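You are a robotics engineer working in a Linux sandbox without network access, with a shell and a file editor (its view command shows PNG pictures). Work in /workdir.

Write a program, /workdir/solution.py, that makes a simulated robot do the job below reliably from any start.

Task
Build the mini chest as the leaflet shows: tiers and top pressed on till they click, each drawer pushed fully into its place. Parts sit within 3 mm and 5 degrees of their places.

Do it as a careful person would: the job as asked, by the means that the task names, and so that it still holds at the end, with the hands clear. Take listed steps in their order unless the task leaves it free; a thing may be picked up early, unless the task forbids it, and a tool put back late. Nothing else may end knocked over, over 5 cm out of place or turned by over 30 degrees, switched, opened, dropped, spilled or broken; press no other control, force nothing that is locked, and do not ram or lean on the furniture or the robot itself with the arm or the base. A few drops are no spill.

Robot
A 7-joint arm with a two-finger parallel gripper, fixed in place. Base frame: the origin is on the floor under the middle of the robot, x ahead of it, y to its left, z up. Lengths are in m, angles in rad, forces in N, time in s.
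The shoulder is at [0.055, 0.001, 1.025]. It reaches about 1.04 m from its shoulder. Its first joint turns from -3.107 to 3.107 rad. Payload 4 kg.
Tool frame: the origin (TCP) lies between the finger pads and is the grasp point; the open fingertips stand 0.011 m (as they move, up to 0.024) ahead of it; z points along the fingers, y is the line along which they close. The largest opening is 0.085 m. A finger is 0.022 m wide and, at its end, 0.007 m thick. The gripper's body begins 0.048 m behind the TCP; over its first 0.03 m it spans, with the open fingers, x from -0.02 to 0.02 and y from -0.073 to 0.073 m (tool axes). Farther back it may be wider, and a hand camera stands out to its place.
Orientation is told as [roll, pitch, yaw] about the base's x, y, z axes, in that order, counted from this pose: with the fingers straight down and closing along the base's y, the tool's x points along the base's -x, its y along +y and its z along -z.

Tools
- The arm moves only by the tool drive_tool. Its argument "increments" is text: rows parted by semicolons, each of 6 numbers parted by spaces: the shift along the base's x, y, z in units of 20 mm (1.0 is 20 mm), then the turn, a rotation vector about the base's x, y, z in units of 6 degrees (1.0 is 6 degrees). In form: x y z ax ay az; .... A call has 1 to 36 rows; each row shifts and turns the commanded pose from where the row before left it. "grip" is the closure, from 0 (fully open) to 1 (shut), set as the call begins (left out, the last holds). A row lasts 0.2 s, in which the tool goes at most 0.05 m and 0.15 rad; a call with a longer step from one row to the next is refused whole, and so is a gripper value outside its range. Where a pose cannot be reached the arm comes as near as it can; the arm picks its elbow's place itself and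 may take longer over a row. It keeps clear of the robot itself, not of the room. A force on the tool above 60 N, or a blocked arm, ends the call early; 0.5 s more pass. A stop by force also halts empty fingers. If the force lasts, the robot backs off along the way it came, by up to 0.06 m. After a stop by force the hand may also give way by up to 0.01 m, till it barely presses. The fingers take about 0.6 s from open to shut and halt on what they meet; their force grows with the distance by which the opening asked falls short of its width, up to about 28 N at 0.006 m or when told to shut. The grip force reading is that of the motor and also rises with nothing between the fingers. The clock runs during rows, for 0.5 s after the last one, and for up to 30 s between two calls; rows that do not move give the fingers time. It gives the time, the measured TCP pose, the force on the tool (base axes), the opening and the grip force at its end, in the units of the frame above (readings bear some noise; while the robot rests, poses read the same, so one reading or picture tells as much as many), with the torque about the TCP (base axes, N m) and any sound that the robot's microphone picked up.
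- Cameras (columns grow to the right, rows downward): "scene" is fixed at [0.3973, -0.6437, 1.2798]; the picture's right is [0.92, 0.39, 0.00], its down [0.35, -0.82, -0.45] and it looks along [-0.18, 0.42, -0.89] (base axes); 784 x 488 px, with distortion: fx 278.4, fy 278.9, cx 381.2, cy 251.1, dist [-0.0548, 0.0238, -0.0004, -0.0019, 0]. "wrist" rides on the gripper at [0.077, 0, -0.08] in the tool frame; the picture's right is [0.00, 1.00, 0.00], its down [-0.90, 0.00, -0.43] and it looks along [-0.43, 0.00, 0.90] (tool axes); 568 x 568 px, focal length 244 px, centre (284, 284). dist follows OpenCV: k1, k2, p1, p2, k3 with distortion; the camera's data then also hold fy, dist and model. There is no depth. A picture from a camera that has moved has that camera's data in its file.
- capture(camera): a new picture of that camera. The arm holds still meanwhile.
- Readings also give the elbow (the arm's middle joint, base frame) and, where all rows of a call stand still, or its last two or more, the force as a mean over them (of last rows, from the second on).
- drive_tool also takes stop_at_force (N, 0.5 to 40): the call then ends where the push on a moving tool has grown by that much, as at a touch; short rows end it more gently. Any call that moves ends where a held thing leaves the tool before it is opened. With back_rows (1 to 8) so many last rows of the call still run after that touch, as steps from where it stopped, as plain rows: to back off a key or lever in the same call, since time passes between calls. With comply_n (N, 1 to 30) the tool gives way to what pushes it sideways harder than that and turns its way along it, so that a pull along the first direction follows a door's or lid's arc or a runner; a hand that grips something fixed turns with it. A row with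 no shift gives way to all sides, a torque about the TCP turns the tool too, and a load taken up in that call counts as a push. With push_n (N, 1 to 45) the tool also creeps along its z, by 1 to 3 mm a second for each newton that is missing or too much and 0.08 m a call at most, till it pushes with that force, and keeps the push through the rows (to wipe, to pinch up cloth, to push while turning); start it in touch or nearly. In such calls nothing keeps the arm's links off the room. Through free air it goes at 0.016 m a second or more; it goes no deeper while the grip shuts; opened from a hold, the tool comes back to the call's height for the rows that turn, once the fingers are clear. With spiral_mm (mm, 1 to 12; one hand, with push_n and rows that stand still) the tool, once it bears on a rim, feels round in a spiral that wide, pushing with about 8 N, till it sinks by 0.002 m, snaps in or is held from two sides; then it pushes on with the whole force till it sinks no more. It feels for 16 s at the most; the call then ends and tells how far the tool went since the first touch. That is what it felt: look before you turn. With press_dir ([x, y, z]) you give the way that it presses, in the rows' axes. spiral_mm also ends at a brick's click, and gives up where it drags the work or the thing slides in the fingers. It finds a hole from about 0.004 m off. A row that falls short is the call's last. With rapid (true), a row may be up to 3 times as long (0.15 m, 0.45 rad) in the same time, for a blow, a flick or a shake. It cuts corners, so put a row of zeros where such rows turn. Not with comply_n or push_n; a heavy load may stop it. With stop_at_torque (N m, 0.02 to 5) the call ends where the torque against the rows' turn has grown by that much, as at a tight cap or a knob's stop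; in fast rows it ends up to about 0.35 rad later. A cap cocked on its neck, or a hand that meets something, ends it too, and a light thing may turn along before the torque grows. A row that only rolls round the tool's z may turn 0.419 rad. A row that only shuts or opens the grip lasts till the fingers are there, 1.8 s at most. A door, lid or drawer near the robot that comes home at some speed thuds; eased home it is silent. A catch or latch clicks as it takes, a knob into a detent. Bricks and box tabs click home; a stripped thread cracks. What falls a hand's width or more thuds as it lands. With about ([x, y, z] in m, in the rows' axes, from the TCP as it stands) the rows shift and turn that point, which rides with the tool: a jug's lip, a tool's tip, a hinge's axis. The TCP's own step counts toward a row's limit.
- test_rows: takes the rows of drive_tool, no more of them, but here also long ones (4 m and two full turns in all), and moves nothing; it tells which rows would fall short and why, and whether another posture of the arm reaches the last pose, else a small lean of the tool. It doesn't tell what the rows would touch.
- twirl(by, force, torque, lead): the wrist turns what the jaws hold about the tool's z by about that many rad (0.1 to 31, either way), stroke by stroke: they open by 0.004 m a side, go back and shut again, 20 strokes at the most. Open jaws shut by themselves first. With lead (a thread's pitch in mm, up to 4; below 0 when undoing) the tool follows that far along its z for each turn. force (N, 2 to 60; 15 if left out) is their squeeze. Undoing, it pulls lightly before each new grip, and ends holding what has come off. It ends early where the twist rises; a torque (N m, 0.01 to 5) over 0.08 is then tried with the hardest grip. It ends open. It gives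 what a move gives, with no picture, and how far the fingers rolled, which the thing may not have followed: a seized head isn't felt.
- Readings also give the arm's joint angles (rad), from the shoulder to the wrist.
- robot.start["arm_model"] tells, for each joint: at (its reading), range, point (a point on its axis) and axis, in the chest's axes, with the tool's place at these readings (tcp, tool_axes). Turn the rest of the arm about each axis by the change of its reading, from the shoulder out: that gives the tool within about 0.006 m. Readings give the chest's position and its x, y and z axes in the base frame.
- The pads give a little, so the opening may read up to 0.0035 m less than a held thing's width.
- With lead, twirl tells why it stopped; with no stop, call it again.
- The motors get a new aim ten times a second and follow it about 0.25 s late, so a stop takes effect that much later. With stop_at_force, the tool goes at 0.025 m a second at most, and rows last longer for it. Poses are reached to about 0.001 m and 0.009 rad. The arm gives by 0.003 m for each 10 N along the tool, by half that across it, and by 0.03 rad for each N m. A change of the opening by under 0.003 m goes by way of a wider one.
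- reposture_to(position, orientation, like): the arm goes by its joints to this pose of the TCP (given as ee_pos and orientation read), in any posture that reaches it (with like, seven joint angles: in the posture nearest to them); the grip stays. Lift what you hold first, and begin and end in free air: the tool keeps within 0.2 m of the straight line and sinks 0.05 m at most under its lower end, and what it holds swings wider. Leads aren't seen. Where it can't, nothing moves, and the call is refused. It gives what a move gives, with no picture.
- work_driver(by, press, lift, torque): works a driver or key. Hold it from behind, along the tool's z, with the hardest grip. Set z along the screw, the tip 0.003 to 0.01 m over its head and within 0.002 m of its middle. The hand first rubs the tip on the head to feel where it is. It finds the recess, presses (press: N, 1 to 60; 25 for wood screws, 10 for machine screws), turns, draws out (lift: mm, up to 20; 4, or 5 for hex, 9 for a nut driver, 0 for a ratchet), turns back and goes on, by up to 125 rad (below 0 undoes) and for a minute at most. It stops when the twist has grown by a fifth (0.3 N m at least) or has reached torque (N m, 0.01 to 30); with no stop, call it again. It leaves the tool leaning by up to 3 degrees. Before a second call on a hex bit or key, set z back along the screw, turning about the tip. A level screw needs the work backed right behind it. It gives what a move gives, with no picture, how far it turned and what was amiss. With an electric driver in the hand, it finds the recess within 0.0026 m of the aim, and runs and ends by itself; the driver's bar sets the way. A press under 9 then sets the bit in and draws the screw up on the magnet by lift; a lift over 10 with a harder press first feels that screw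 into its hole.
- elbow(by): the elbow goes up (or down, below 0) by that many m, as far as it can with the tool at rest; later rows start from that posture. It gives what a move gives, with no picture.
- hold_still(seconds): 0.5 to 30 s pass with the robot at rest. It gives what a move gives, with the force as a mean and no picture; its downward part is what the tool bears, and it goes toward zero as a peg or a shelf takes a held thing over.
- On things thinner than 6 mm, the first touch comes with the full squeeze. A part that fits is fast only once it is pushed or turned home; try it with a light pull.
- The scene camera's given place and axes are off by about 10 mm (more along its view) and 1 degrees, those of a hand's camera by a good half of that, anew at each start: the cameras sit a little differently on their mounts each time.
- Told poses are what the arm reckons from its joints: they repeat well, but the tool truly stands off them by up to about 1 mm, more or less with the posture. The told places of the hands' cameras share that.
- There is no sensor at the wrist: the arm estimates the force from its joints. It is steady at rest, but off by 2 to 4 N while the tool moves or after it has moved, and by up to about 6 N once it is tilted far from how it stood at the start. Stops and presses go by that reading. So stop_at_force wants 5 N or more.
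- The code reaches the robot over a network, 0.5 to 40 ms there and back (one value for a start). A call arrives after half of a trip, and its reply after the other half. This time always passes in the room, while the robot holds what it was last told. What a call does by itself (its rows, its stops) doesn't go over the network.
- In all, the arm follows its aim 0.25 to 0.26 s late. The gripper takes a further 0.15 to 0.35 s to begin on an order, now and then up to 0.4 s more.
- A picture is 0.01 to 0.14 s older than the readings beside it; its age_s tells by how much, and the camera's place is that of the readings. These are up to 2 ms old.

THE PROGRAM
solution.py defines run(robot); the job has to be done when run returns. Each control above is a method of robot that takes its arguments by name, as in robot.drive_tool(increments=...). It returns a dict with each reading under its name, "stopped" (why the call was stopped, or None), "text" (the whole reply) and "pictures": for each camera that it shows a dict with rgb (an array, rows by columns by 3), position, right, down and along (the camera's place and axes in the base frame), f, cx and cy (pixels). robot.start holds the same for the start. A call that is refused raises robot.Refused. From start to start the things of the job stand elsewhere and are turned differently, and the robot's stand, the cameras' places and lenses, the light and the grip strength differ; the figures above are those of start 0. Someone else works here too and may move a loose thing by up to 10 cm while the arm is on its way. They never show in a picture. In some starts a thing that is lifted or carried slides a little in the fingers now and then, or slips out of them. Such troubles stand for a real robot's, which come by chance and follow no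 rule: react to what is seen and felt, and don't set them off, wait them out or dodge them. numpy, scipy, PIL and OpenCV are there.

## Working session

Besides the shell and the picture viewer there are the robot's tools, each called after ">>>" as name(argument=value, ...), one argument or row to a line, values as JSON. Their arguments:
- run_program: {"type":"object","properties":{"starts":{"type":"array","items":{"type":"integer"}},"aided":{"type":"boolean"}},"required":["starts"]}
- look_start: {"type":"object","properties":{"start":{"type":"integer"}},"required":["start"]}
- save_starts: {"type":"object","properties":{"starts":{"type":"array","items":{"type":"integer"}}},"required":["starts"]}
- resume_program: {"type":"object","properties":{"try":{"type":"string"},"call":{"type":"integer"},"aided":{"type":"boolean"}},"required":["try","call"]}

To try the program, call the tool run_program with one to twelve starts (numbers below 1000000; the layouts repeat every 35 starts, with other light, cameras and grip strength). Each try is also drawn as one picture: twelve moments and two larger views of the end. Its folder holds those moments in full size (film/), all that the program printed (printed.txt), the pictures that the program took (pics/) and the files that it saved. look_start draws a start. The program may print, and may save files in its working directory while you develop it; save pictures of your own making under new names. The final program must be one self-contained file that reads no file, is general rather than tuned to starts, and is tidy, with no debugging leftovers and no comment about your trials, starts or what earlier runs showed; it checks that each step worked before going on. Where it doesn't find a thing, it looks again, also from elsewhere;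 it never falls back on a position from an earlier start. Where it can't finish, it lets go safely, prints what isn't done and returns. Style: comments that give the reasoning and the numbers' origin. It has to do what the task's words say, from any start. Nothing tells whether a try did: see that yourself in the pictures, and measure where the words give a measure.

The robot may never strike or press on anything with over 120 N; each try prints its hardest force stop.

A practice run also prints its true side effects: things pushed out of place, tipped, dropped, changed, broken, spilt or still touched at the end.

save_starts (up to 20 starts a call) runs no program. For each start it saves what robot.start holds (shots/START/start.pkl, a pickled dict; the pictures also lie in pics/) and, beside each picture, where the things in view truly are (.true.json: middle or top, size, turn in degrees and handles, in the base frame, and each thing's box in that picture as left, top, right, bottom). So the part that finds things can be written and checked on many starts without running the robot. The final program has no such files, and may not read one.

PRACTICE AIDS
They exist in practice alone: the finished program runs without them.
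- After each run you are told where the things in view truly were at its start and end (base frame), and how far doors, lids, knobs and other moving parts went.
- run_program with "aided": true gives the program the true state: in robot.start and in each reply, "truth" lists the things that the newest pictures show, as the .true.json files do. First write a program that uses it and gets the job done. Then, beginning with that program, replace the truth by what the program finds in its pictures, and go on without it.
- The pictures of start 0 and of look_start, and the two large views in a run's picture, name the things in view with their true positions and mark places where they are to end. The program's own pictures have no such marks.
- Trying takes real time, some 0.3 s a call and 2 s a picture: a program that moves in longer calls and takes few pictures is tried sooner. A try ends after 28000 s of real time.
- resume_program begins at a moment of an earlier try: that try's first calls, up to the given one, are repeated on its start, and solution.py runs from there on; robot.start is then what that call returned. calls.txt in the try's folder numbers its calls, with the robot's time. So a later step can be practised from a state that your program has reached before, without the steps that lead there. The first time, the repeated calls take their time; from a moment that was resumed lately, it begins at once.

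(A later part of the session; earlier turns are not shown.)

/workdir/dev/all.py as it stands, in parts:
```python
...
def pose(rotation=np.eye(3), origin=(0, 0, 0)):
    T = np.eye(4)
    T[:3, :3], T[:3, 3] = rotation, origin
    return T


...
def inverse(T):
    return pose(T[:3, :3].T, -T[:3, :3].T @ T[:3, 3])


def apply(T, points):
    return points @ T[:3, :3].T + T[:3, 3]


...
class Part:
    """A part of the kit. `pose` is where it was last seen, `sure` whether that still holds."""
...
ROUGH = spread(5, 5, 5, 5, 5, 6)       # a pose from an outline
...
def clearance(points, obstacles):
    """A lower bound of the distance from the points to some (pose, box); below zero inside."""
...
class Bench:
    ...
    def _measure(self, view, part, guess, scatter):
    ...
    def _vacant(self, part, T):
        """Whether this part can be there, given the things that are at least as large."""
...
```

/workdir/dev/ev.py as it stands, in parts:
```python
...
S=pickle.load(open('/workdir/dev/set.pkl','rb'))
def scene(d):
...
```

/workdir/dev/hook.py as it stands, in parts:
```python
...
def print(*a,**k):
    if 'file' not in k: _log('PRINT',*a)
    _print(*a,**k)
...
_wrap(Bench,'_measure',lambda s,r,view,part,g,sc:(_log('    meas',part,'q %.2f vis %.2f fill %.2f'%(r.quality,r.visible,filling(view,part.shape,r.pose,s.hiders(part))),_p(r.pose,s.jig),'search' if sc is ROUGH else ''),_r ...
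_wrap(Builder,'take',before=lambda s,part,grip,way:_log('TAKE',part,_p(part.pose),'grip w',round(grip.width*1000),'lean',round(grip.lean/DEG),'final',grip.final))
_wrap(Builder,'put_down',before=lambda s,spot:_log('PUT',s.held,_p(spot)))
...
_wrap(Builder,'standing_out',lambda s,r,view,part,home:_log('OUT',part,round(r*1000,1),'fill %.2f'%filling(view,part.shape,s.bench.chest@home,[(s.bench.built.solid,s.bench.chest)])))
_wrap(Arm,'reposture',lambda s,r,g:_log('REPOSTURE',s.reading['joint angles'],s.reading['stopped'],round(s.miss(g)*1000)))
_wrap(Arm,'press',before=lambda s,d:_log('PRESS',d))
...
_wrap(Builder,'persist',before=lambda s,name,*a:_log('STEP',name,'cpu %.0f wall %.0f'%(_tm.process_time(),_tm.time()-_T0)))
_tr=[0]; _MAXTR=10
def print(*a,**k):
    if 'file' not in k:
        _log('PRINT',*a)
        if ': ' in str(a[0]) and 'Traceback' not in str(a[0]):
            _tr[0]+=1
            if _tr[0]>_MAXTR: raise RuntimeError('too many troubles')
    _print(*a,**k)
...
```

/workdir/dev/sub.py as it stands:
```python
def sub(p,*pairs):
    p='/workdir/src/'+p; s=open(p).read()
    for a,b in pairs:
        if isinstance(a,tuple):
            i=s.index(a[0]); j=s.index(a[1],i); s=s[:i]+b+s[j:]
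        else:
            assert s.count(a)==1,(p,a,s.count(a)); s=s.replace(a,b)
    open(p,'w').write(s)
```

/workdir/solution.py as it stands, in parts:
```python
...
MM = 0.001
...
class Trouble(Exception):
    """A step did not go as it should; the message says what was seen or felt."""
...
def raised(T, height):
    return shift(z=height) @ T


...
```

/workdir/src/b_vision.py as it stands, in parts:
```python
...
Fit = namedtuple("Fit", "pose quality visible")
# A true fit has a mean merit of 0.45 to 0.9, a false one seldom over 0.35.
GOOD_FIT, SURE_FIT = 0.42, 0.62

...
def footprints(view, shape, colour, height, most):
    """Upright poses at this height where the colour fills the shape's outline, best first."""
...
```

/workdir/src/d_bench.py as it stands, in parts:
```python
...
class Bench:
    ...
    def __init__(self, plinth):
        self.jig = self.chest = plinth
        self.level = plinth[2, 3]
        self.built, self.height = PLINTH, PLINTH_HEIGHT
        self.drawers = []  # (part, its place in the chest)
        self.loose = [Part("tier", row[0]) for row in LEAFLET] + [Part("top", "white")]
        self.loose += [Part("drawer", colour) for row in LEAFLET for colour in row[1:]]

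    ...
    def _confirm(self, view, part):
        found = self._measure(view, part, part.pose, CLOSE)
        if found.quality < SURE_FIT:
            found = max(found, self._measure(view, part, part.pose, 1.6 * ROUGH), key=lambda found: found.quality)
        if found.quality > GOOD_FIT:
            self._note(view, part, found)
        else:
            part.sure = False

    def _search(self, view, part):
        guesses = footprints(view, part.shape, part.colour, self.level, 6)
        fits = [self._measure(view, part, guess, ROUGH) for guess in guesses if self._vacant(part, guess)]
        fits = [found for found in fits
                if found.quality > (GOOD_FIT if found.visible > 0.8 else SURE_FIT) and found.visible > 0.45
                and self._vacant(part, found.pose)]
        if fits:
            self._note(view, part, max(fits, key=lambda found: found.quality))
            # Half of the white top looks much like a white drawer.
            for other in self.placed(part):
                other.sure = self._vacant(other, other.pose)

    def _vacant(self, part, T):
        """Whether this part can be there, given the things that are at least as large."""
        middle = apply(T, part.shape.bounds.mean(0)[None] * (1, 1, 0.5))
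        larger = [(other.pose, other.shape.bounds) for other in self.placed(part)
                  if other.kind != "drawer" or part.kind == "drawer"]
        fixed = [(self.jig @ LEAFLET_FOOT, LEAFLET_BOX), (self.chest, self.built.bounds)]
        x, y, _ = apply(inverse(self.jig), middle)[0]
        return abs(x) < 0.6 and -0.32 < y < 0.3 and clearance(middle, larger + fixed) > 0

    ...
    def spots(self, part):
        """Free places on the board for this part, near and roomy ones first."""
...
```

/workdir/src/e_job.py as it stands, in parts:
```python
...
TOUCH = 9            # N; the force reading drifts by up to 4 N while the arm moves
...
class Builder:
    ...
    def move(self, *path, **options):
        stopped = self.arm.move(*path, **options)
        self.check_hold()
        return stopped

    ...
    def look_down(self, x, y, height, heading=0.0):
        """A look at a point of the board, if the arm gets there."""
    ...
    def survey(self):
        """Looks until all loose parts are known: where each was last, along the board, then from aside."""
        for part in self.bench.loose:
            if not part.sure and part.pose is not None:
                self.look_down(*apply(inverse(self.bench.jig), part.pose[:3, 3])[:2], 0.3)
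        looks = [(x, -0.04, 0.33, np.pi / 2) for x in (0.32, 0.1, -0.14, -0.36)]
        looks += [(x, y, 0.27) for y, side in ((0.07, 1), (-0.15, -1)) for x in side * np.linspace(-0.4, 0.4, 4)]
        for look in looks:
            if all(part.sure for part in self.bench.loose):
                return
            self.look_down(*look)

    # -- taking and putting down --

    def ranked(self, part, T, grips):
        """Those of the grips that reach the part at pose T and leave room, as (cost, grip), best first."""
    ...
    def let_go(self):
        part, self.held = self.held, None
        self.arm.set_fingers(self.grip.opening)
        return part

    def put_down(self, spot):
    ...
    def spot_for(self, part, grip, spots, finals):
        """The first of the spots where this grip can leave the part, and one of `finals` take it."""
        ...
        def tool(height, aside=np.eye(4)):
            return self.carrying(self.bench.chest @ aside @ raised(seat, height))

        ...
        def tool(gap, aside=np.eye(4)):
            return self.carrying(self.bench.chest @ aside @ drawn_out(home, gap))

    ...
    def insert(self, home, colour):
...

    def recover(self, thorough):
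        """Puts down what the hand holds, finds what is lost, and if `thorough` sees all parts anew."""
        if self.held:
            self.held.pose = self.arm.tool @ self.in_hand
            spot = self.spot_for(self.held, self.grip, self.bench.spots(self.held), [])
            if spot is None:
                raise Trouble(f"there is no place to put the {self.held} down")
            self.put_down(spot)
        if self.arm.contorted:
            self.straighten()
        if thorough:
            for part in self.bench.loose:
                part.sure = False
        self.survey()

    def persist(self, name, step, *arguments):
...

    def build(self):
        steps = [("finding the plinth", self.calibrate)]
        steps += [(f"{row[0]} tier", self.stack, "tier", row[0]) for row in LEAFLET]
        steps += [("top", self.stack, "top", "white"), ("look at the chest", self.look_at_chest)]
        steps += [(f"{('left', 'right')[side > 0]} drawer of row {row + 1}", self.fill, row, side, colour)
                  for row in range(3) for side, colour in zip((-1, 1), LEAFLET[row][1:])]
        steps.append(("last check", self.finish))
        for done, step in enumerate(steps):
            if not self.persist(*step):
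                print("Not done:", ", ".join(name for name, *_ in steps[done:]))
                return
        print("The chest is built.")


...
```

```bash
cd /workdir; export OMP_NUM_THREADS=1 OPENBLAS_NUM_THREADS=1; cat > dev/fp.py <<'E'
exec(open('/workdir/dev/ev.py').read().split("def one")[0])
def one(n):
    d=S[n]; v,b=scene(d); out=[]; true=list(b.loose)
    for k,c in sorted({(p.kind,p.colour) for p in true}):
        if c!='white' and n%3: continue
        b.loose=[p for p in true if p.colour!=c or (k=='drawer' and p.kind!='drawer' and n%2)]; part=Part(k,c)
        for g in footprints(v,part.shape,c,b.level,6):
            if not b._vacant(part,g): continue
            f=b._measure(v,part,g,ROUGH)
            if not b._vacant(part,f.pose) or f.visible<.45: continue
            e=min([np.linalg.norm((p.pose-f.pose)[:2,3]) for p in true if str(p)==str(part)])
            on=[str(p) for p in true if clearance(apply(f.pose,np.array([[0,0,.01]])),[(p.pose,p.shape.bounds)])<0]
            out.append((n,str(part),e,f.quality,f.visible,np.round(apply(inverse(b.jig),f.pose[:3,3])*1e3),on))
    return out
N=[n for n,d in enumerate(S) if (d['complete'] or d['i']<10) and d['i']<14]
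with mp.Pool(2) as P: R=sum(P.map(one,N,4),[])
pickle.dump(R,open('/workdir/dev/fp.pkl','wb'))
T=[r for r in R if r[2]<.008]; F=[r for r in R if r[2]>=.008]
print(len(N),'true',len(T),np.round(np.percentile([r[3] for r in T],[1,3,10,50]),2),'false',len(F),np.round(np.percentile([r[3] for r in F],[50,90,97,99]),2))
for r in sorted(F,key=lambda r:-r[3])[:45]: print(r[0],S[r[0]]['run'],S[r[0]]['i'],r[1],'e %.0f q %.2f vis %.2f'%(r[2]*1e3,r[3],r[4]),r[5],r[6])
E
time python3 dev/fp.py
```

```text
189 true 353 [0.63 0.69 0.74 0.84] false 1249 [0.27 0.47 0.54 0.58]
285 024_start13 10 pink tier e 35 q 0.71 vis 0.76 [138.  16.   0.] ['pink tier']
513 024_start7 0 yellow drawer e 23 q 0.67 vis 0.56 [-329. -202.    0.] ['yellow drawer']
285 024_start13 10 pink tier e 45 q 0.67 vis 0.46 [218.  16.   0.] ['pink tier']
229 024_start11 2 white drawer e 23 q 0.66 vis 0.54 [ -78. -176.    0.] ['white drawer']
201 024_start10 8 white top e 60 q 0.64 vis 0.45 [-159.  -46.    0.] ['white top']
2 014_start1 2 white drawer e 154 q 0.61 vis 0.70 [-158.  -28.    8.] ['white top']
62 014_start3 0 white drawer e 204 q 0.60 vis 1.00 [-158.   44.   -1.] ['white top']
549 024_start8 7 orange drawer e 17 q 0.60 vis 1.00 [316. 120.  -1.] ['orange drawer']
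166 014_start6 0 white drawer e 96 q 0.60 vis 1.00 [  26. -163.    0.] ['white top']
66 014_start3 4 white drawer e 187 q 0.59 vis 0.60 [-142.   31.    3.] ['white top']
234 024_start11 8 white top e 33 q 0.58 vis 0.54 [-135.   37.    0.] ['white top']
105 014_start4 9 teal tier e 55 q 0.58 vis 0.65 [-295.  154.    1.] ['teal tier']
284 024_start13 9 white drawer e 14 q 0.58 vis 0.71 [ 398. -186.   -3.] ['white drawer']
168 014_start6 2 pink tier e 32 q 0.58 vis 0.49 [199.   4.   1.] ['pink tier']
320 024_start14 2 white top e 61 q 0.58 vis 0.74 [-160.   75.    0.] ['white top']
29 014_start2 2 white top e 60 q 0.57 vis 0.75 [-160.   75.    0.] ['white top']
514 024_start7 1 white drawer e 238 q 0.57 vis 0.68 [-148.   50.   -3.] ['white top']
446 024_start2 8 white drawer e 160 q 0.57 vis 1.00 [-167.  -26.    1.] ['white top']
4 014_start1 4 white drawer e 213 q 0.57 vis 0.63 [-143.   32.    1.] ['white top']
440 024_start2 2 white top e 60 q 0.57 vis 0.75 [-160.   76.   -0.] ['white top']
358 024_start15 1 white top e 21 q 0.57 vis 0.60 [-161.   35.   -0.] ['white top']
28 014_start2 1 white drawer e 185 q 0.56 vis 0.65 [-144.   -1.    6.] ['white top']
483 024_start5 13 yellow drawer e 26 q 0.56 vis 0.55 [  -5. -184.    1.] ['yellow drawer']
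237 024_start11 12 pink tier e 58 q 0.56 vis 0.75 [115.  10.   1.] ['pink tier']
520 024_start7 7 white drawer e 171 q 0.55 vis 1.00 [-157.  -17.    6.] ['white top']
520 024_start7 7 white drawer e 236 q 0.55 vis 1.00 [-155.   48.   -6.] ['white top']
105 014_start4 9 white top e 259 q 0.55 vis 0.62 [ -24. -205.   -1.] ['white drawer']
72 014_start3 11 white drawer e 215 q 0.55 vis 0.72 [-165.   54.   -5.] ['white top']
98 014_start4 2 white top e 61 q 0.55 vis 0.73 [-160.   76.    0.] ['white top']
284 024_start13 9 white drawer e 131 q 0.55 vis 1.00 [ -70. -122.    6.] ['white top']
442 024_start2 4 white drawer e 217 q 0.55 vis 0.68 [-143.   31.    1.] ['white top']
138 014_start5 9 yellow drawer e 15 q 0.55 vis 0.83 [363.  49.  -3.] ['yellow drawer']
284 024_start13 9 white drawer e 198 q 0.54 vis 1.00 [  -3. -152.    5.] ['white top']
62 014_start3 0 white drawer e 139 q 0.54 vis 1.00 [-157.  -25.    3.] ['white top']
177 014_start6 12 white top e 479 q 0.54 vis 0.55 [-445.  -75.    0.] []
549 024_start8 7 yellow drawer e 23 q 0.54 vis 0.58 [ 187. -182.   -0.] ['yellow drawer']
276 024_start13 1 orange drawer e 32 q 0.54 vis 0.59 [-180.   43.   -3.] ['orange drawer']
174 014_start6 8 white drawer e 90 q 0.54 vis 1.00 [  19. -164.    1.] ['white top']
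276 024_start13 1 white drawer e 200 q 0.54 vis 1.00 [  -1. -152.   -1.] ['white top']
28 014_start2 1 white drawer e 220 q 0.54 vis 0.86 [-142.   34.    3.] ['white top']
174 014_start6 8 white top e 53 q 0.53 vis 1.00 [ -21. -135.    1.] []
449 024_start2 13 white top e 336 q 0.53 vis 0.63 [-127. -319.    4.] []
359 024_start15 2 white top e 61 q 0.53 vis 0.87 [-160.   75.    0.] ['white top']
10 014_start1 11 white drawer e 180 q 0.53 vis 0.62 [-175.   -4.    4.] ['white top']
474 024_start5 0 white drawer e 169 q 0.53 vis 1.00 [-163.  -17.   -9.] ['white top']
real	2m26.549s
user	4m36.161s
sys	0m2.265s
```

```bash
cd /workdir; export OMP_NUM_THREADS=1 OPENBLAS_NUM_THREADS=1; python3 - <<'E'
import sys; sys.path.insert(0,'dev')
from sub import sub
sub('b_vision.py',('''# A true fit has a mean merit of 0.45 to 0.9, a false one seldom over 0.35.
GOOD_FIT, SURE_FIT = 0.42, 0.62''','''# Quality is the edges' mean merit. A true fit has 0.65 to 0.9 (the dull plinth from 0.45),
# a chance fit about 0.3, and one that lies half on the true thing up to 0.6.
GOOD_FIT, SURE_FIT = 0.42, 0.62'''))
sub('d_bench.py',
('''        self.drawers = []  # (part, its place in the chest)
''','''        self.drawers = []       # (part, its place in the chest)
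        self.demand = SURE_FIT  # the quality from which a loose part counts as seen
'''),
('''        if found.quality < SURE_FIT:
            found = max(found, self._measure(view, part, part.pose, 1.6 * ROUGH), key=lambda found: found.quality)
        if found.quality > GOOD_FIT:''','''        if found.quality < self.demand + 0.08:
            found = max(found, self._measure(view, part, part.pose, 1.6 * ROUGH), key=lambda found: found.quality)
        if found.quality > self.demand:'''),
('''                if found.quality > (GOOD_FIT if found.visible > 0.8 else SURE_FIT) and found.visible > 0.45
''','''                if found.quality > self.demand + 0.08 * (found.visible < 0.8) and found.visible > 0.45
'''),
('-0.32 < y < 0.3','-0.26 < y < 0.3'))
sub('e_job.py',('''            self.look_down(*look)

''','''            self.look_down(*look)
        # In poor light even a true fit may fall short.
        self.bench.demand = max(self.bench.demand - 0.05, GOOD_FIT + 0.05)

'''),
('''        for done, step in enumerate(steps):
            if not self.persist(*step):
                print("Not done:", ", ".join(name for name, *_ in steps[done:]))
                return
''','''        for done, step in enumerate(steps):
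            if not self.persist(*step):
                self.give_up()
                print("Not done:", ", ".join(name for name, *_ in steps[done:]))
                return
'''),
('''    def build(self):''','''    def give_up(self):
        """Sets down what the hand still holds, where it is if it has to be, and lifts the hand clear."""
        try:
            if self.held:
                self.set_aside()
        except (Trouble, self.robot.Refused):
            if self.held:
                self.arm.move(raised(self.arm.tool, self.bench.level - self.arm.tool[2, 3]), stop_at_force=6)
                self.let_go()
        self.arm.move(raised(self.arm.tool, 80 * MM), stop_at_force=TOUCH)

    def build(self):'''),
(('    def recover(self','        if self.arm.contorted'),'''    def set_aside(self):
        self.held.pose = self.arm.tool @ self.in_hand
        spot = self.spot_for(self.held, self.grip, self.bench.spots(self.held), [])
        if spot is None:
            raise Trouble(f"there is no place to put the {self.held} down")
        self.put_down(spot)

    def recover(self, thorough):
        """Puts down what the hand holds, finds what is lost, and if `thorough` sees all parts anew."""
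        if self.held:
            self.set_aside()
'''))
E
sed -i "s/_wrap(Arm,'reposture',lambda s,r,g:_log('REPOSTURE',/_wrap(Arm,'reposture',lambda s,r,g:_log('REPOSTURE',r,/; s/_MAXTR=10/_MAXTR=14/" dev/hook.py; sed -i 's/round(grip.lean\/DEG)/round(grip.lean\/DEG,1)/' dev/hook.py; dev/build.sh dev; python3 -m pyflakes solution.py 2>/dev/null | head
```

```text
1611 solution.py
```

>>> run_program(
  starts=[9,11,13,16,17,18,19,20,21,24,25,26],
)

```text
start 9: the program ran to its end; ended at 460 s after 279 calls; force stops 0; side effects: none; picture: runs/026_start9/film.png
truly, at the start (base frame, m): little yellow drawer middle [0.272, -0.807, 0.744], turned 163.0 degrees; little white drawer middle [0.453, -0.262, 0.744], turned -127.0 degrees; little orange drawer middle [0.377, -0.392, 0.744], turned -1.0 degrees; little yellow drawer middle [0.527, -0.159, 0.744], turned -45.0 degrees; little white drawer middle [-0.007, -0.651, 0.742], turned -75.0 degrees; little orange drawer middle [0.087, -0.742, 0.742], turned -106.0 degrees; purple drawer tier middle [0.185, -0.536, 0.752], turned -27.0 degrees; teal drawer tier middle [0.622, -0.264, 0.752], turned -32.0 degrees; pink drawer tier middle [0.31, -0.645, 0.752], turned -135.0 degrees; trinket top middle [0.543, -0.38, 0.738], turned -45.0 degrees; blue project board middle [0.378, -0.47, 0.729], turned -135.0 degrees; drawer plinth middle [0.421, -0.512, 0.739], turned -135.0 degrees
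truly, at the end (base frame, m): little yellow drawer middle [0.273, -0.807, 0.744], turned 163.0 degrees; little white drawer middle [-0.007, -0.651, 0.742], turned -75.0 degrees; little orange drawer middle [0.087, -0.742, 0.742], turned -107.0 degrees; purple drawer tier middle [0.421, -0.513, 0.766], turned -135.0 degrees; teal drawer tier middle [0.421, -0.513, 0.806], turned -135.0 degrees; pink drawer tier middle [0.421, -0.513, 0.846], turned -135.0 degrees; trinket top middle [0.421, -0.513, 0.872], turned 45.0 degrees; drawer plinth middle [0.421, -0.513, 0.739], turned -135.0 degrees; blue project board middle [0.378, -0.47, 0.729], turned -135.0 degrees; mini chest leaflet middle [0.575, -0.669, 0.853], turned -133.0 degrees
pink tier: the pink tier lies otherwise than it seemed
pink tier: the pink tier slipped out of the fingers
right drawer of row 1: the white drawer slipped out of the fingers
right drawer of row 1: the white drawer slipped out of the fingers
left drawer of row 2: the orange drawer slipped out of the fingers
right drawer of row 2: no grip reaches the yellow drawer
right drawer of row 2: no grip reaches the yellow drawer
right drawer of row 2: no grip reaches the yellow drawer
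right drawer of row 2: no grip reaches the yellow drawer
right drawer of row 2: no grip reaches the yellow drawer
right drawer of row 2: no grip reaches the yellow drawer
right drawer of row 2: no grip reaches the yellow drawer
right drawer of row 2: no grip reaches the yellow drawer
right drawer of row 2: no grip reaches the yellow drawer
EXC RuntimeError('too many troubles')
joints 4 0

start 11: the program ran to its end; ended at 407 s after 262 calls; force stops 0; side effects: none; picture: runs/026_start11/film.png
truly, at the start (base frame, m): little yellow drawer middle [0.653, -0.471, 0.741], turned 54.0 degrees; little white drawer middle [0.41, 0.023, 0.744], turned 148.0 degrees; little orange drawer middle [0.489, 0.237, 0.744], turned 155.0 degrees; little yellow drawer middle [0.332, 0.238, 0.743], turned -2.0 degrees; little white drawer middle [0.362, -0.439, 0.744], turned 37.0 degrees; little orange drawer middle [0.51, -0.385, 0.744], turned 11.0 degrees; purple drawer tier middle [0.405, -0.196, 0.752], turned 21.0 degrees; teal drawer tier middle [0.68, 0.251, 0.75], turned -6.0 degrees; pink drawer tier middle [0.575, -0.237, 0.752], turned -90.0 degrees; trinket top middle [0.575, 0.095, 0.738], turned 0.0 degrees; drawer plinth middle [0.56, -0.065, 0.739], turned -90.0 degrees; blue project board middle [0.5, -0.065, 0.729], turned -90.0 degrees; mini chest leaflet middle [0.791, -0.082, 0.853], turned -92.0 degrees
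truly, at the end (base frame, m): little yellow drawer middle [0.653, -0.471, 0.741], turned 54.0 degrees; little white drawer middle [0.554, -0.095, 0.761], turned -90.0 degrees; little orange drawer middle [0.447, -0.03, 0.744], turned -104.0 degrees; little yellow drawer middle [0.554, -0.035, 0.761], turned -90.0 degrees; little white drawer middle [0.362, -0.439, 0.744], turned 37.0 degrees; little orange drawer middle [0.51, -0.385, 0.744], turned 10.0 degrees; purple drawer tier middle [0.561, -0.066, 0.766], turned -90.0 degrees; teal drawer tier middle [0.561, -0.066, 0.806], turned -90.0 degrees; pink drawer tier middle [0.561, -0.066, 0.846], turned -90.0 degrees; trinket top middle [0.561, -0.066, 0.872], turned -90.0 degrees; blue project board middle [0.5, -0.065, 0.729], turned -90.0 degrees; drawer plinth middle [0.561, -0.066, 0.739], turned -90.0 degrees; mini chest leaflet middle [0.791, -0.082, 0.853], turned -92.0 degrees
left drawer of row 1: the yellow drawer lies otherwise than it seemed
left drawer of row 2: the orange drawer does not go into its bay
left drawer of row 2: the arm finds no way there
left drawer of row 2: the arm finds no way there
left drawer of row 2: the arm finds no way there
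left drawer of row 2: the arm finds no way there
left drawer of row 2: the arm finds no way there
left drawer of row 2: the arm finds no way there
left drawer of row 2: the arm finds no way there
left drawer of row 2: the arm finds no way there
left drawer of row 2: the arm finds no way there
left drawer of row 2: the arm finds no way there
left drawer of row 2: the arm finds no way there
Not done: left drawer of row 2, right drawer of row 2, left drawer of row 3, right drawer of row 3, last check
joints 4 0

start 13: the program ran to its end; ended at 465 s after 285 calls; force stops 0; side effects: none; picture: runs/026_start13/film.png
truly, at the start (base frame, m): little yellow drawer middle [0.316, -0.736, 0.744], turned -32.0 degrees; little white drawer middle [0.576, -0.169, 0.744], turned -162.0 degrees; little orange drawer middle [0.656, -0.287, 0.744], turned -161.0 degrees; little yellow drawer middle [0.673, -0.1, 0.744], turned -38.0 degrees; little white drawer middle [0.118, -0.57, 0.741], turned 114.0 degrees; little orange drawer middle [0.255, -0.594, 0.744], turned 135.0 degrees; purple drawer tier middle [0.32, -0.406, 0.752], turned 7.0 degrees; teal drawer tier middle [0.822, -0.207, 0.752], turned 135.0 degrees; pink drawer tier middle [0.416, -0.539, 0.752], turned -135.0 degrees; trinket top middle [0.449, -0.283, 0.738], turned -159.0 degrees; white chest top drawer middle [-0.315, -0.316, 0.743], slid to 0.0 (shut 0.0, open 0.3)
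truly, at the end (base frame, m): little yellow drawer middle [0.501, -0.423, 0.801], turned -135.0 degrees; little white drawer middle [0.501, -0.424, 0.761], turned -135.0 degrees; little orange drawer middle [0.544, -0.38, 0.801], turned -135.0 degrees; little yellow drawer middle [0.544, -0.38, 0.761], turned -135.0 degrees; little white drawer middle [0.544, -0.381, 0.842], turned -135.0 degrees; little orange drawer middle [0.501, -0.423, 0.842], turned -135.0 degrees; purple drawer tier middle [0.527, -0.407, 0.766], turned -135.0 degrees; teal drawer tier middle [0.527, -0.407, 0.806], turned -135.0 degrees; pink drawer tier middle [0.527, -0.407, 0.846], turned -135.0 degrees; trinket top middle [0.527, -0.407, 0.872], turned 45.0 degrees; blue project board middle [0.485, -0.364, 0.729], turned -135.0 degrees; drawer plinth middle [0.527, -0.407, 0.739], turned -135.0 degrees; mini chest leaflet middle [0.66, -0.58, 0.853], turned -135.0 degrees
truly, parts that move: white chest top drawer slides from 0 (shut) to 300 (open) mm: 0 at the start, 0 to 0 on the way, 0 at the end
The chest is built.
joints 4 0

start 16: the program ran to its end; ended at 526 s after 308 calls; force stops 0; side effects: none; picture: runs/026_start16/film.png
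truly, at the start (base frame, m): little yellow drawer middle [0.201, -0.795, 0.744], turned 68.0 degrees; little white drawer middle [0.427, -0.279, 0.744], turned -42.0 degrees; little orange drawer middle [0.594, -0.226, 0.744], turned -45.0 degrees; little yellow drawer middle [0.512, -0.165, 0.744], turned 5.0 degrees; little white drawer middle [0.014, -0.644, 0.744], turned -54.0 degrees; little orange drawer middle [0.306, -0.607, 0.744], turned 140.0 degrees; purple drawer tier middle [0.207, -0.542, 0.752], turned -135.0 degrees; teal drawer tier middle [0.695, -0.348, 0.752], turned -52.0 degrees; pink drawer tier middle [0.325, -0.401, 0.752], turned 62.0 degrees; trinket top middle [0.545, -0.41, 0.738], turned -45.0 degrees; white chest top drawer middle [-0.421, -0.422, 0.743], slid to 0.0 (shut 0.0, open 0.3)
truly, at the end (base frame, m): little yellow drawer middle [0.395, -0.53, 0.801], turned -135.0 degrees; little white drawer middle [0.395, -0.53, 0.761], turned -135.0 degrees; little orange drawer middle [0.437, -0.488, 0.801], turned -135.0 degrees; little yellow drawer middle [0.437, -0.487, 0.761], turned -135.0 degrees; little white drawer middle [0.437, -0.487, 0.842], turned -134.0 degrees; little orange drawer middle [0.395, -0.53, 0.842], turned -134.0 degrees; purple drawer tier middle [0.421, -0.513, 0.766], turned -135.0 degrees; teal drawer tier middle [0.421, -0.513, 0.806], turned -135.0 degrees; pink drawer tier middle [0.421, -0.513, 0.846], turned -134.0 degrees; trinket top middle [0.421, -0.513, 0.872], turned 46.0 degrees; blue project board middle [0.379, -0.47, 0.729], turned -135.0 degrees; drawer plinth middle [0.421, -0.513, 0.739], turned -135.0 degrees; mini chest leaflet middle [0.559, -0.695, 0.853], turned -140.0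 degrees
truly, parts that move: white chest top drawer slides from 0 (shut) to 300 (open) mm: 0 at the start, 0 to 0 on the way, 0 at the end
right drawer of row 2: the yellow drawer lies otherwise than it seemed
left drawer of row 3: the white drawer slipped out of the fingers
The chest is built.
joints 4 0

start 17: the program ran to its end; ended at 801 s after 531 calls; force stops 0; side effects: none; picture: runs/026_start17/film.png
truly, at the start (base frame, m): little yellow drawer middle [0.171, -0.792, 0.744], turned 130.0 degrees; little white drawer middle [0.377, -0.211, 0.744], turned -151.0 degrees; little orange drawer middle [0.285, -0.337, 0.744], turned -81.0 degrees; little yellow drawer middle [0.442, -0.142, 0.744], turned -126.0 degrees; little white drawer middle [0.002, -0.593, 0.744], turned 151.0 degrees; little orange drawer middle [0.082, -0.653, 0.744], turned -63.0 degrees; purple drawer tier middle [0.141, -0.49, 0.752], turned 139.0 degrees; teal drawer tier middle [0.656, -0.305, 0.752], turned 147.0 degrees; pink drawer tier middle [0.275, -0.609, 0.752], turned -135.0 degrees; trinket top middle [0.509, -0.375, 0.738], turned -45.0 degrees; blue project board middle [0.343, -0.435, 0.729], turned -135.0 degrees; drawer plinth middle [0.386, -0.477, 0.739], turned -135.0 degrees; mini chest leaflet middle [0.527, -0.649, 0.853], turned -137.0 degrees
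truly, at the end (base frame, m): little yellow drawer middle [0.171, -0.792, 0.744], turned 130.0 degrees; little white drawer middle [0.377, -0.211, 0.744], turned -151.0 degrees; little orange drawer middle [0.285, -0.337, 0.744], turned -81.0 degrees; little yellow drawer middle [0.442, -0.142, 0.744], turned -126.0 degrees; little white drawer middle [0.002, -0.593, 0.744], turned 151.0 degrees; little orange drawer middle [0.082, -0.653, 0.744], turned -63.0 degrees; purple drawer tier middle [0.386, -0.477, 0.766], turned -134.0 degrees; teal drawer tier middle [0.386, -0.477, 0.806], turned -135.0 degrees; pink drawer tier middle [0.386, -0.477, 0.846], turned -135.0 degrees; trinket top middle [0.389, -0.474, 0.878], turned 48.0 degrees
truly, parts that move: white chest top drawer slides from 0 (shut) to 300 (open) mm: 0 at the start, 0 to 0 on the way, 0 at the end
top: the white top slipped out of the fingers
top: no white top is to be seen
top: no white top is to be seen
top: no white top is to be seen
top: no white top is to be seen
top: no white top is to be seen
top: no white top is to be seen
top: no white top is to be seen
top: no white top is to be seen
top: no white top is to be seen
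top: no white top is to be seen
top: no white top is to be seen
Not done: top, look at the chest, left drawer of row 1, right drawer of row 1, left drawer of row 2, right drawer of row 2, left drawer of row 3, right drawer of row 3, last check
joints 3 0

start 18: the program ran to its end; ended at 542 s after 336 calls; force stops 0; side effects: none; picture: runs/026_start18/film.png
truly, at the start (base frame, m): little yellow drawer middle [0.215, -0.779, 0.744], turned -161.0 degrees; little white drawer middle [0.318, -0.25, 0.744], turned -167.0 degrees; little orange drawer middle [0.476, -0.194, 0.744], turned 20.0 degrees; little yellow drawer middle [0.584, -0.138, 0.744], turned 51.0 degrees; little white drawer middle [0.068, -0.52, 0.744], turned -29.0 degrees; little orange drawer middle [0.133, -0.65, 0.744], turned 10.0 degrees; purple drawer tier middle [0.235, -0.43, 0.752], turned 144.0 degrees; teal drawer tier middle [0.66, -0.245, 0.752], turned -135.0 degrees; pink drawer tier middle [0.3, -0.584, 0.752], turned -115.0 degrees; trinket top middle [0.545, -0.339, 0.738], turned -45.0 degrees; hand vacuum middle [-0.453, -0.381, 0.976], turned -37.0 degrees
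truly, at the end (base frame, m): little yellow drawer middle [0.395, -0.459, 0.801], turned -135.0 degrees; little white drawer middle [0.438, -0.416, 0.842], turned -135.0 degrees; little orange drawer middle [0.438, -0.416, 0.801], turned -135.0 degrees; little yellow drawer middle [0.438, -0.416, 0.761], turned -135.0 degrees; little white drawer middle [0.395, -0.459, 0.761], turned -135.0 degrees; little orange drawer middle [0.395, -0.458, 0.842], turned -135.0 degrees; purple drawer tier middle [0.421, -0.442, 0.766], turned -135.0 degrees; teal drawer tier middle [0.421, -0.442, 0.806], turned -135.0 degrees; pink drawer tier middle [0.421, -0.442, 0.846], turned -135.0 degrees; trinket top middle [0.421, -0.442, 0.872], turned 45.0 degrees; blue project board middle [0.378, -0.399, 0.729], turned -135.0 degrees; drawer plinth middle [0.421, -0.442, 0.739], turned -135.0 degrees; mini chest leaflet middle [0.569, -0.59, 0.853], turned -135.0 degrees
pink tier: the fingers did not close on the pink tier
pink tier: the pink tier lies otherwise than it seemed
left drawer of row 2: the orange drawer slipped out of the fingers
right drawer of row 2: the yellow drawer does not show in the fingers as it should
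right drawer of row 2: the yellow drawer does not show in the fingers as it should
right drawer of row 2: the yellow drawer does not show in the fingers as it should
right drawer of row 2: the yellow drawer does not show in the fingers as it should
right drawer of row 3: the orange drawer lies otherwise than it seemed
The chest is built.
joints 4 0

start 19: the program ran to its end; ended at 577 s after 411 calls; force stops 0; side effects: none; picture: runs/026_start19/film.png
truly, at the start (base frame, m): little yellow drawer middle [0.684, 0.284, 0.741], turned -94.0 degrees; little white drawer middle [0.263, 0.318, 0.744], turned 113.0 degrees; little orange drawer middle [0.05, 0.629, 0.744], turned 45.0 degrees; little yellow drawer middle [-0.04, 0.595, 0.744], turned -45.0 degrees; little white drawer middle [0.507, 0.032, 0.74], turned 113.0 degrees; little orange drawer middle [0.569, 0.127, 0.742], turned -137.0 degrees; purple drawer tier middle [0.366, 0.243, 0.752], turned -45.0 degrees; teal drawer tier middle [0.173, 0.75, 0.752], turned -115.0 degrees; pink drawer tier middle [0.468, 0.345, 0.752], turned -45.0 degrees; trinket top middle [0.174, 0.426, 0.738], turned 148.0 degrees
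truly, at the end (base frame, m): little yellow drawer middle [0.311, 0.472, 0.761], turned -45.0 degrees; little white drawer middle [0.31, 0.473, 0.842], turned -45.0 degrees; little orange drawer middle [0.353, 0.43, 0.842], turned -45.0 degrees; little yellow drawer middle [0.353, 0.43, 0.801], turned -45.0 degrees; little white drawer middle [0.353, 0.43, 0.761], turned -45.0 degrees; little orange drawer middle [0.31, 0.473, 0.801], turned -45.0 degrees; purple drawer tier middle [0.337, 0.456, 0.766], turned -45.0 degrees; teal drawer tier middle [0.337, 0.456, 0.806], turned -45.0 degrees; pink drawer tier middle [0.337, 0.456, 0.846], turned -45.0 degrees; trinket top middle [0.337, 0.456, 0.872], turned -45.0 degrees; blue project board middle [0.293, 0.414, 0.729], turned -45.0 degrees; drawer plinth middle [0.337, 0.456, 0.739], turned -45.0 degrees; mini chest leaflet middle [0.511, 0.613, 0.853], turned -43.0 degrees
finding the plinth: the arm finds no way there
finding the plinth: the arm finds no way there
finding the plinth: the arm finds no way there
finding the plinth: the arm finds no way there
finding the plinth: the arm finds no way there
finding the plinth: the arm finds no way there
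finding the plinth: the arm finds no way there
finding the plinth: the arm finds no way there
finding the plinth: the arm finds no way there
pink tier: the pink tier slipped out of the fingers
left drawer of row 1: the white drawer slipped out of the fingers
The chest is built.
joints 4 0

start 20: the program ran to its end; ended at 564 s after 323 calls; force stops 0; side effects: none; picture: runs/026_start20/film.png
truly, at the start (base frame, m): little yellow drawer middle [0.259, -0.662, 0.744], turned 61.0 degrees; little white drawer middle [0.386, -0.172, 0.744], turned 106.0 degrees; little orange drawer middle [0.629, -0.05, 0.744], turned -45.0 degrees; little yellow drawer middle [0.47, -0.026, 0.744], turned -102.0 degrees; little white drawer middle [0.13, -0.372, 0.744], turned 108.0 degrees; little orange drawer middle [0.118, -0.613, 0.735], turned -126.0 degrees; purple drawer tier middle [0.286, -0.257, 0.752], turned -34.0 degrees; teal drawer tier middle [0.716, -0.173, 0.752], turned -42.0 degrees; pink drawer tier middle [0.299, -0.442, 0.752], turned -40.0 degrees; trinket top middle [0.58, -0.233, 0.738], turned -45.0 degrees; blue project board middle [0.414, -0.293, 0.729], turned -135.0 degrees
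truly, at the end (base frame, m): little yellow drawer middle [0.43, -0.353, 0.801], turned -135.0 degrees; little white drawer middle [0.473, -0.31, 0.842], turned -135.0 degrees; little orange drawer middle [0.43, -0.353, 0.842], turned -135.0 degrees; little yellow drawer middle [0.473, -0.31, 0.761], turned -135.0 degrees; little white drawer middle [0.43, -0.353, 0.761], turned -135.0 degrees; little orange drawer middle [0.473, -0.31, 0.801], turned -135.0 degrees; purple drawer tier middle [0.456, -0.337, 0.766], turned -135.0 degrees; teal drawer tier middle [0.456, -0.337, 0.806], turned -135.0 degrees; pink drawer tier middle [0.456, -0.337, 0.846], turned -135.0 degrees; trinket top middle [0.456, -0.337, 0.872], turned 45.0 degrees; blue project board middle [0.414, -0.293, 0.729], turned -135.0 degrees; drawer plinth middle [0.456, -0.337, 0.739], turned -135.0 degrees; mini chest leaflet middle [0.605, -0.484, 0.853], turned -135.0 degrees
right drawer of row 1: the fingers did not close on the white drawer
The chest is built.
joints 4 0

start 21: the program ran to its end; ended at 521 s after 304 calls; force stops 0; side effects: none; picture: runs/026_start21/film.png
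truly, at the start (base frame, m): little yellow drawer middle [0.088, -0.819, 0.735], turned 61.0 degrees; little white drawer middle [0.292, -0.369, 0.744], turned 6.0 degrees; little orange drawer middle [0.4, -0.277, 0.744], turned -148.0 degrees; little yellow drawer middle [0.452, -0.09, 0.743], turned 128.0 degrees; little white drawer middle [0.035, -0.624, 0.744], turned 131.0 degrees; little orange drawer middle [0.114, -0.664, 0.744], turned 135.0 degrees; purple drawer tier middle [0.19, -0.473, 0.752], turned 27.0 degrees; teal drawer tier middle [0.716, -0.324, 0.75], turned 127.0 degrees; pink drawer tier middle [0.275, -0.609, 0.752], turned -135.0 degrees; trinket top middle [0.509, -0.375, 0.738], turned -45.0 degrees; blue project board middle [0.343, -0.435, 0.729], turned -135.0 degrees; drawer plinth middle [0.386, -0.477, 0.739], turned -135.0 degrees; mini chest leaflet middle [0.534, -0.625, 0.853], turned -135.0 degrees
truly, at the end (base frame, m): little yellow drawer middle [0.36, -0.494, 0.801], turned -135.0 degrees; little white drawer middle [0.359, -0.494, 0.761], turned -135.0 degrees; little orange drawer middle [0.403, -0.451, 0.801], turned -135.0 degrees; little yellow drawer middle [0.402, -0.452, 0.761], turned -135.0 degrees; little white drawer middle [0.403, -0.451, 0.842], turned -135.0 degrees; little orange drawer middle [0.359, -0.495, 0.842], turned -135.0 degrees; purple drawer tier middle [0.386, -0.478, 0.766], turned -135.0 degrees; teal drawer tier middle [0.386, -0.478, 0.806], turned -135.0 degrees; pink drawer tier middle [0.386, -0.478, 0.846], turned -135.0 degrees; trinket top middle [0.386, -0.478, 0.872], turned 45.0 degrees; blue project board middle [0.343, -0.435, 0.729], turned -135.0 degrees; drawer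 plinth middle [0.386, -0.478, 0.739], turned -135.0 degrees; mini chest leaflet middle [0.534, -0.625, 0.853], turned -135.0 degrees
The chest is built.
joints 4 0

start 24: the program ran to its end; ended at 520 s after 304 calls; force stops 0; side effects: none; picture: runs/026_start24/film.png
truly, at the start (base frame, m): little yellow drawer middle [0.681, -0.439, 0.744], turned -72.0 degrees; little white drawer middle [0.487, 0.044, 0.744], turned -86.0 degrees; little orange drawer middle [0.515, 0.216, 0.744], turned -162.0 degrees; little yellow drawer middle [0.4, 0.263, 0.744], turned 161.0 degrees; little white drawer middle [0.433, -0.48, 0.74], turned 1.0 degrees; little orange drawer middle [0.53, -0.473, 0.741], turned 136.0 degrees; purple drawer tier middle [0.46, -0.204, 0.752], turned -43.0 degrees; teal drawer tier middle [0.674, 0.268, 0.752], turned -161.0 degrees; pink drawer tier middle [0.625, -0.237, 0.752], turned -90.0 degrees; trinket top middle [0.625, 0.095, 0.738], turned 0.0 degrees; blue project board middle [0.55, -0.065, 0.729], turned -90.0 degrees; drawer plinth middle [0.61, -0.065, 0.739], turned -90.0 degrees
truly, at the end (base frame, m): little yellow drawer middle [0.604, -0.095, 0.801], turned -90.0 degrees; little white drawer middle [0.604, -0.095, 0.761], turned -90.0 degrees; little orange drawer middle [0.604, -0.035, 0.801], turned -90.0 degrees; little yellow drawer middle [0.604, -0.035, 0.761], turned -90.0 degrees; little white drawer middle [0.604, -0.035, 0.842], turned -90.0 degrees; little orange drawer middle [0.604, -0.095, 0.842], turned -90.0 degrees; purple drawer tier middle [0.611, -0.065, 0.766], turned -90.0 degrees; teal drawer tier middle [0.611, -0.065, 0.806], turned -90.0 degrees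; pink drawer tier middle [0.611, -0.065, 0.846], turned -90.0 degrees; trinket top middle [0.611, -0.065, 0.872], turned -90.0 degrees; blue project board middle [0.55, -0.065, 0.729], turned -90.0 degrees; drawer plinth middle [0.611, -0.065, 0.739], turned -90.0 degrees; mini chest leaflet middle [0.833, -0.069, 0.853], turned -91.0 degrees
left drawer of row 1: the fingers met something on the way to the white drawer
left drawer of row 1: the white drawer lies otherwise than it seemed
The chest is built.
joints 4 0

start 25: the program ran to its end; ended at 476 s after 298 calls; force stops 0; side effects: none; picture: runs/026_start25/film.png
truly, at the start (base frame, m): little yellow drawer middle [0.252, -0.703, 0.744], turned 144.0 degrees; little white drawer middle [0.459, -0.179, 0.744], turned -97.0 degrees; little orange drawer middle [0.385, -0.306, 0.744], turned 93.0 degrees; little yellow drawer middle [0.609, -0.117, 0.744], turned 41.0 degrees; little white drawer middle [0.1, -0.525, 0.744], turned -33.0 degrees; little orange drawer middle [0.22, -0.629, 0.744], turned 135.0 degrees; purple drawer tier middle [0.287, -0.434, 0.752], turned -117.0 degrees; teal drawer tier middle [0.711, -0.259, 0.752], turned -48.0 degrees; pink drawer tier middle [0.381, -0.574, 0.752], turned -135.0 degrees; trinket top middle [0.615, -0.339, 0.738], turned -45.0 degrees; hand vacuum middle [-0.382, -0.381, 0.976], turned -37.0 degrees; white chest top drawer middle [-0.351, -0.351, 0.743], slid to 0.0 (shut 0.0, open 0.3)
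truly, at the end (base frame, m): little yellow drawer middle [0.465, -0.459, 0.801], turned -135.0 degrees; little white drawer middle [0.508, -0.416, 0.842], turned -135.0 degrees; little orange drawer middle [0.508, -0.416, 0.801], turned -135.0 degrees; little yellow drawer middle [0.507, -0.416, 0.761], turned -134.0 degrees; little white drawer middle [0.466, -0.458, 0.761], turned -135.0 degrees; little orange drawer middle [0.466, -0.459, 0.842], turned -135.0 degrees; purple drawer tier middle [0.492, -0.442, 0.766], turned -135.0 degrees; teal drawer tier middle [0.492, -0.442, 0.806], turned -135.0 degrees; pink drawer tier middle [0.492, -0.442, 0.846], turned -135.0 degrees; trinket top middle [0.492, -0.442, 0.872], turned 45.0 degrees; blue project board middle [0.449, -0.399, 0.729], turned -135.0 degrees; drawer plinth middle [0.492, -0.442, 0.739], turned -135.0 degrees; mini chest leaflet middle [0.644, -0.596, 0.853], turned -134.0 degrees
truly, parts that move: white chest top drawer slides from 0 (shut) to 300 (open) mm: 0 at the start, 0 to 0 on the way, 0 at the end
pink tier: the pink tier lies otherwise than it seemed
The chest is built.
joints 4 0

start 26: the program ran to its end; ended at 506 s after 302 calls; force stops 0; side effects: none; picture: runs/026_start26/film.png
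truly, at the start (base frame, m): little yellow drawer middle [0.399, -0.612, 0.744], turned 56.0 degrees; little white drawer middle [0.482, -0.225, 0.744], turned 136.0 degrees; little orange drawer middle [0.658, -0.26, 0.744], turned 121.0 degrees; little yellow drawer middle [0.576, -0.163, 0.744], turned -152.0 degrees; little white drawer middle [0.144, -0.59, 0.744], turned -130.0 degrees; little orange drawer middle [0.22, -0.7, 0.744], turned 135.0 degrees; purple drawer tier middle [0.267, -0.513, 0.752], turned -44.0 degrees; teal drawer tier middle [0.794, -0.384, 0.75], turned -120.0 degrees; pink drawer tier middle [0.348, -0.399, 0.752], turned 137.0 degrees; trinket top middle [0.615, -0.41, 0.738], turned -45.0 degrees; blue project board middle [0.449, -0.47, 0.729], turned -135.0 degrees
truly, at the end (base frame, m): little yellow drawer middle [0.466, -0.529, 0.801], turned -135.0 degrees; little white drawer middle [0.509, -0.486, 0.842], turned -135.0 degrees; little orange drawer middle [0.466, -0.529, 0.842], turned -135.0 degrees; little yellow drawer middle [0.509, -0.486, 0.761], turned -135.0 degrees; little white drawer middle [0.467, -0.529, 0.761], turned -135.0 degrees; little orange drawer middle [0.509, -0.486, 0.801], turned -135.0 degrees; purple drawer tier middle [0.492, -0.513, 0.766], turned -135.0 degrees; teal drawer tier middle [0.492, -0.513, 0.806], turned -135.0 degrees; pink drawer tier middle [0.492, -0.513, 0.846], turned -135.0 degrees; trinket top middle [0.492, -0.513, 0.872], turned 45.0 degrees; blue project board middle [0.449, -0.47, 0.729], turned -135.0 degrees; drawer plinth middle [0.492, -0.513, 0.739], turned -135.0 degrees; mini chest leaflet middle [0.64, -0.661, 0.853], turned -135.0 degrees
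right drawer of row 2: the yellow drawer slipped out of the fingers
The chest is built.
joints 4 0
```

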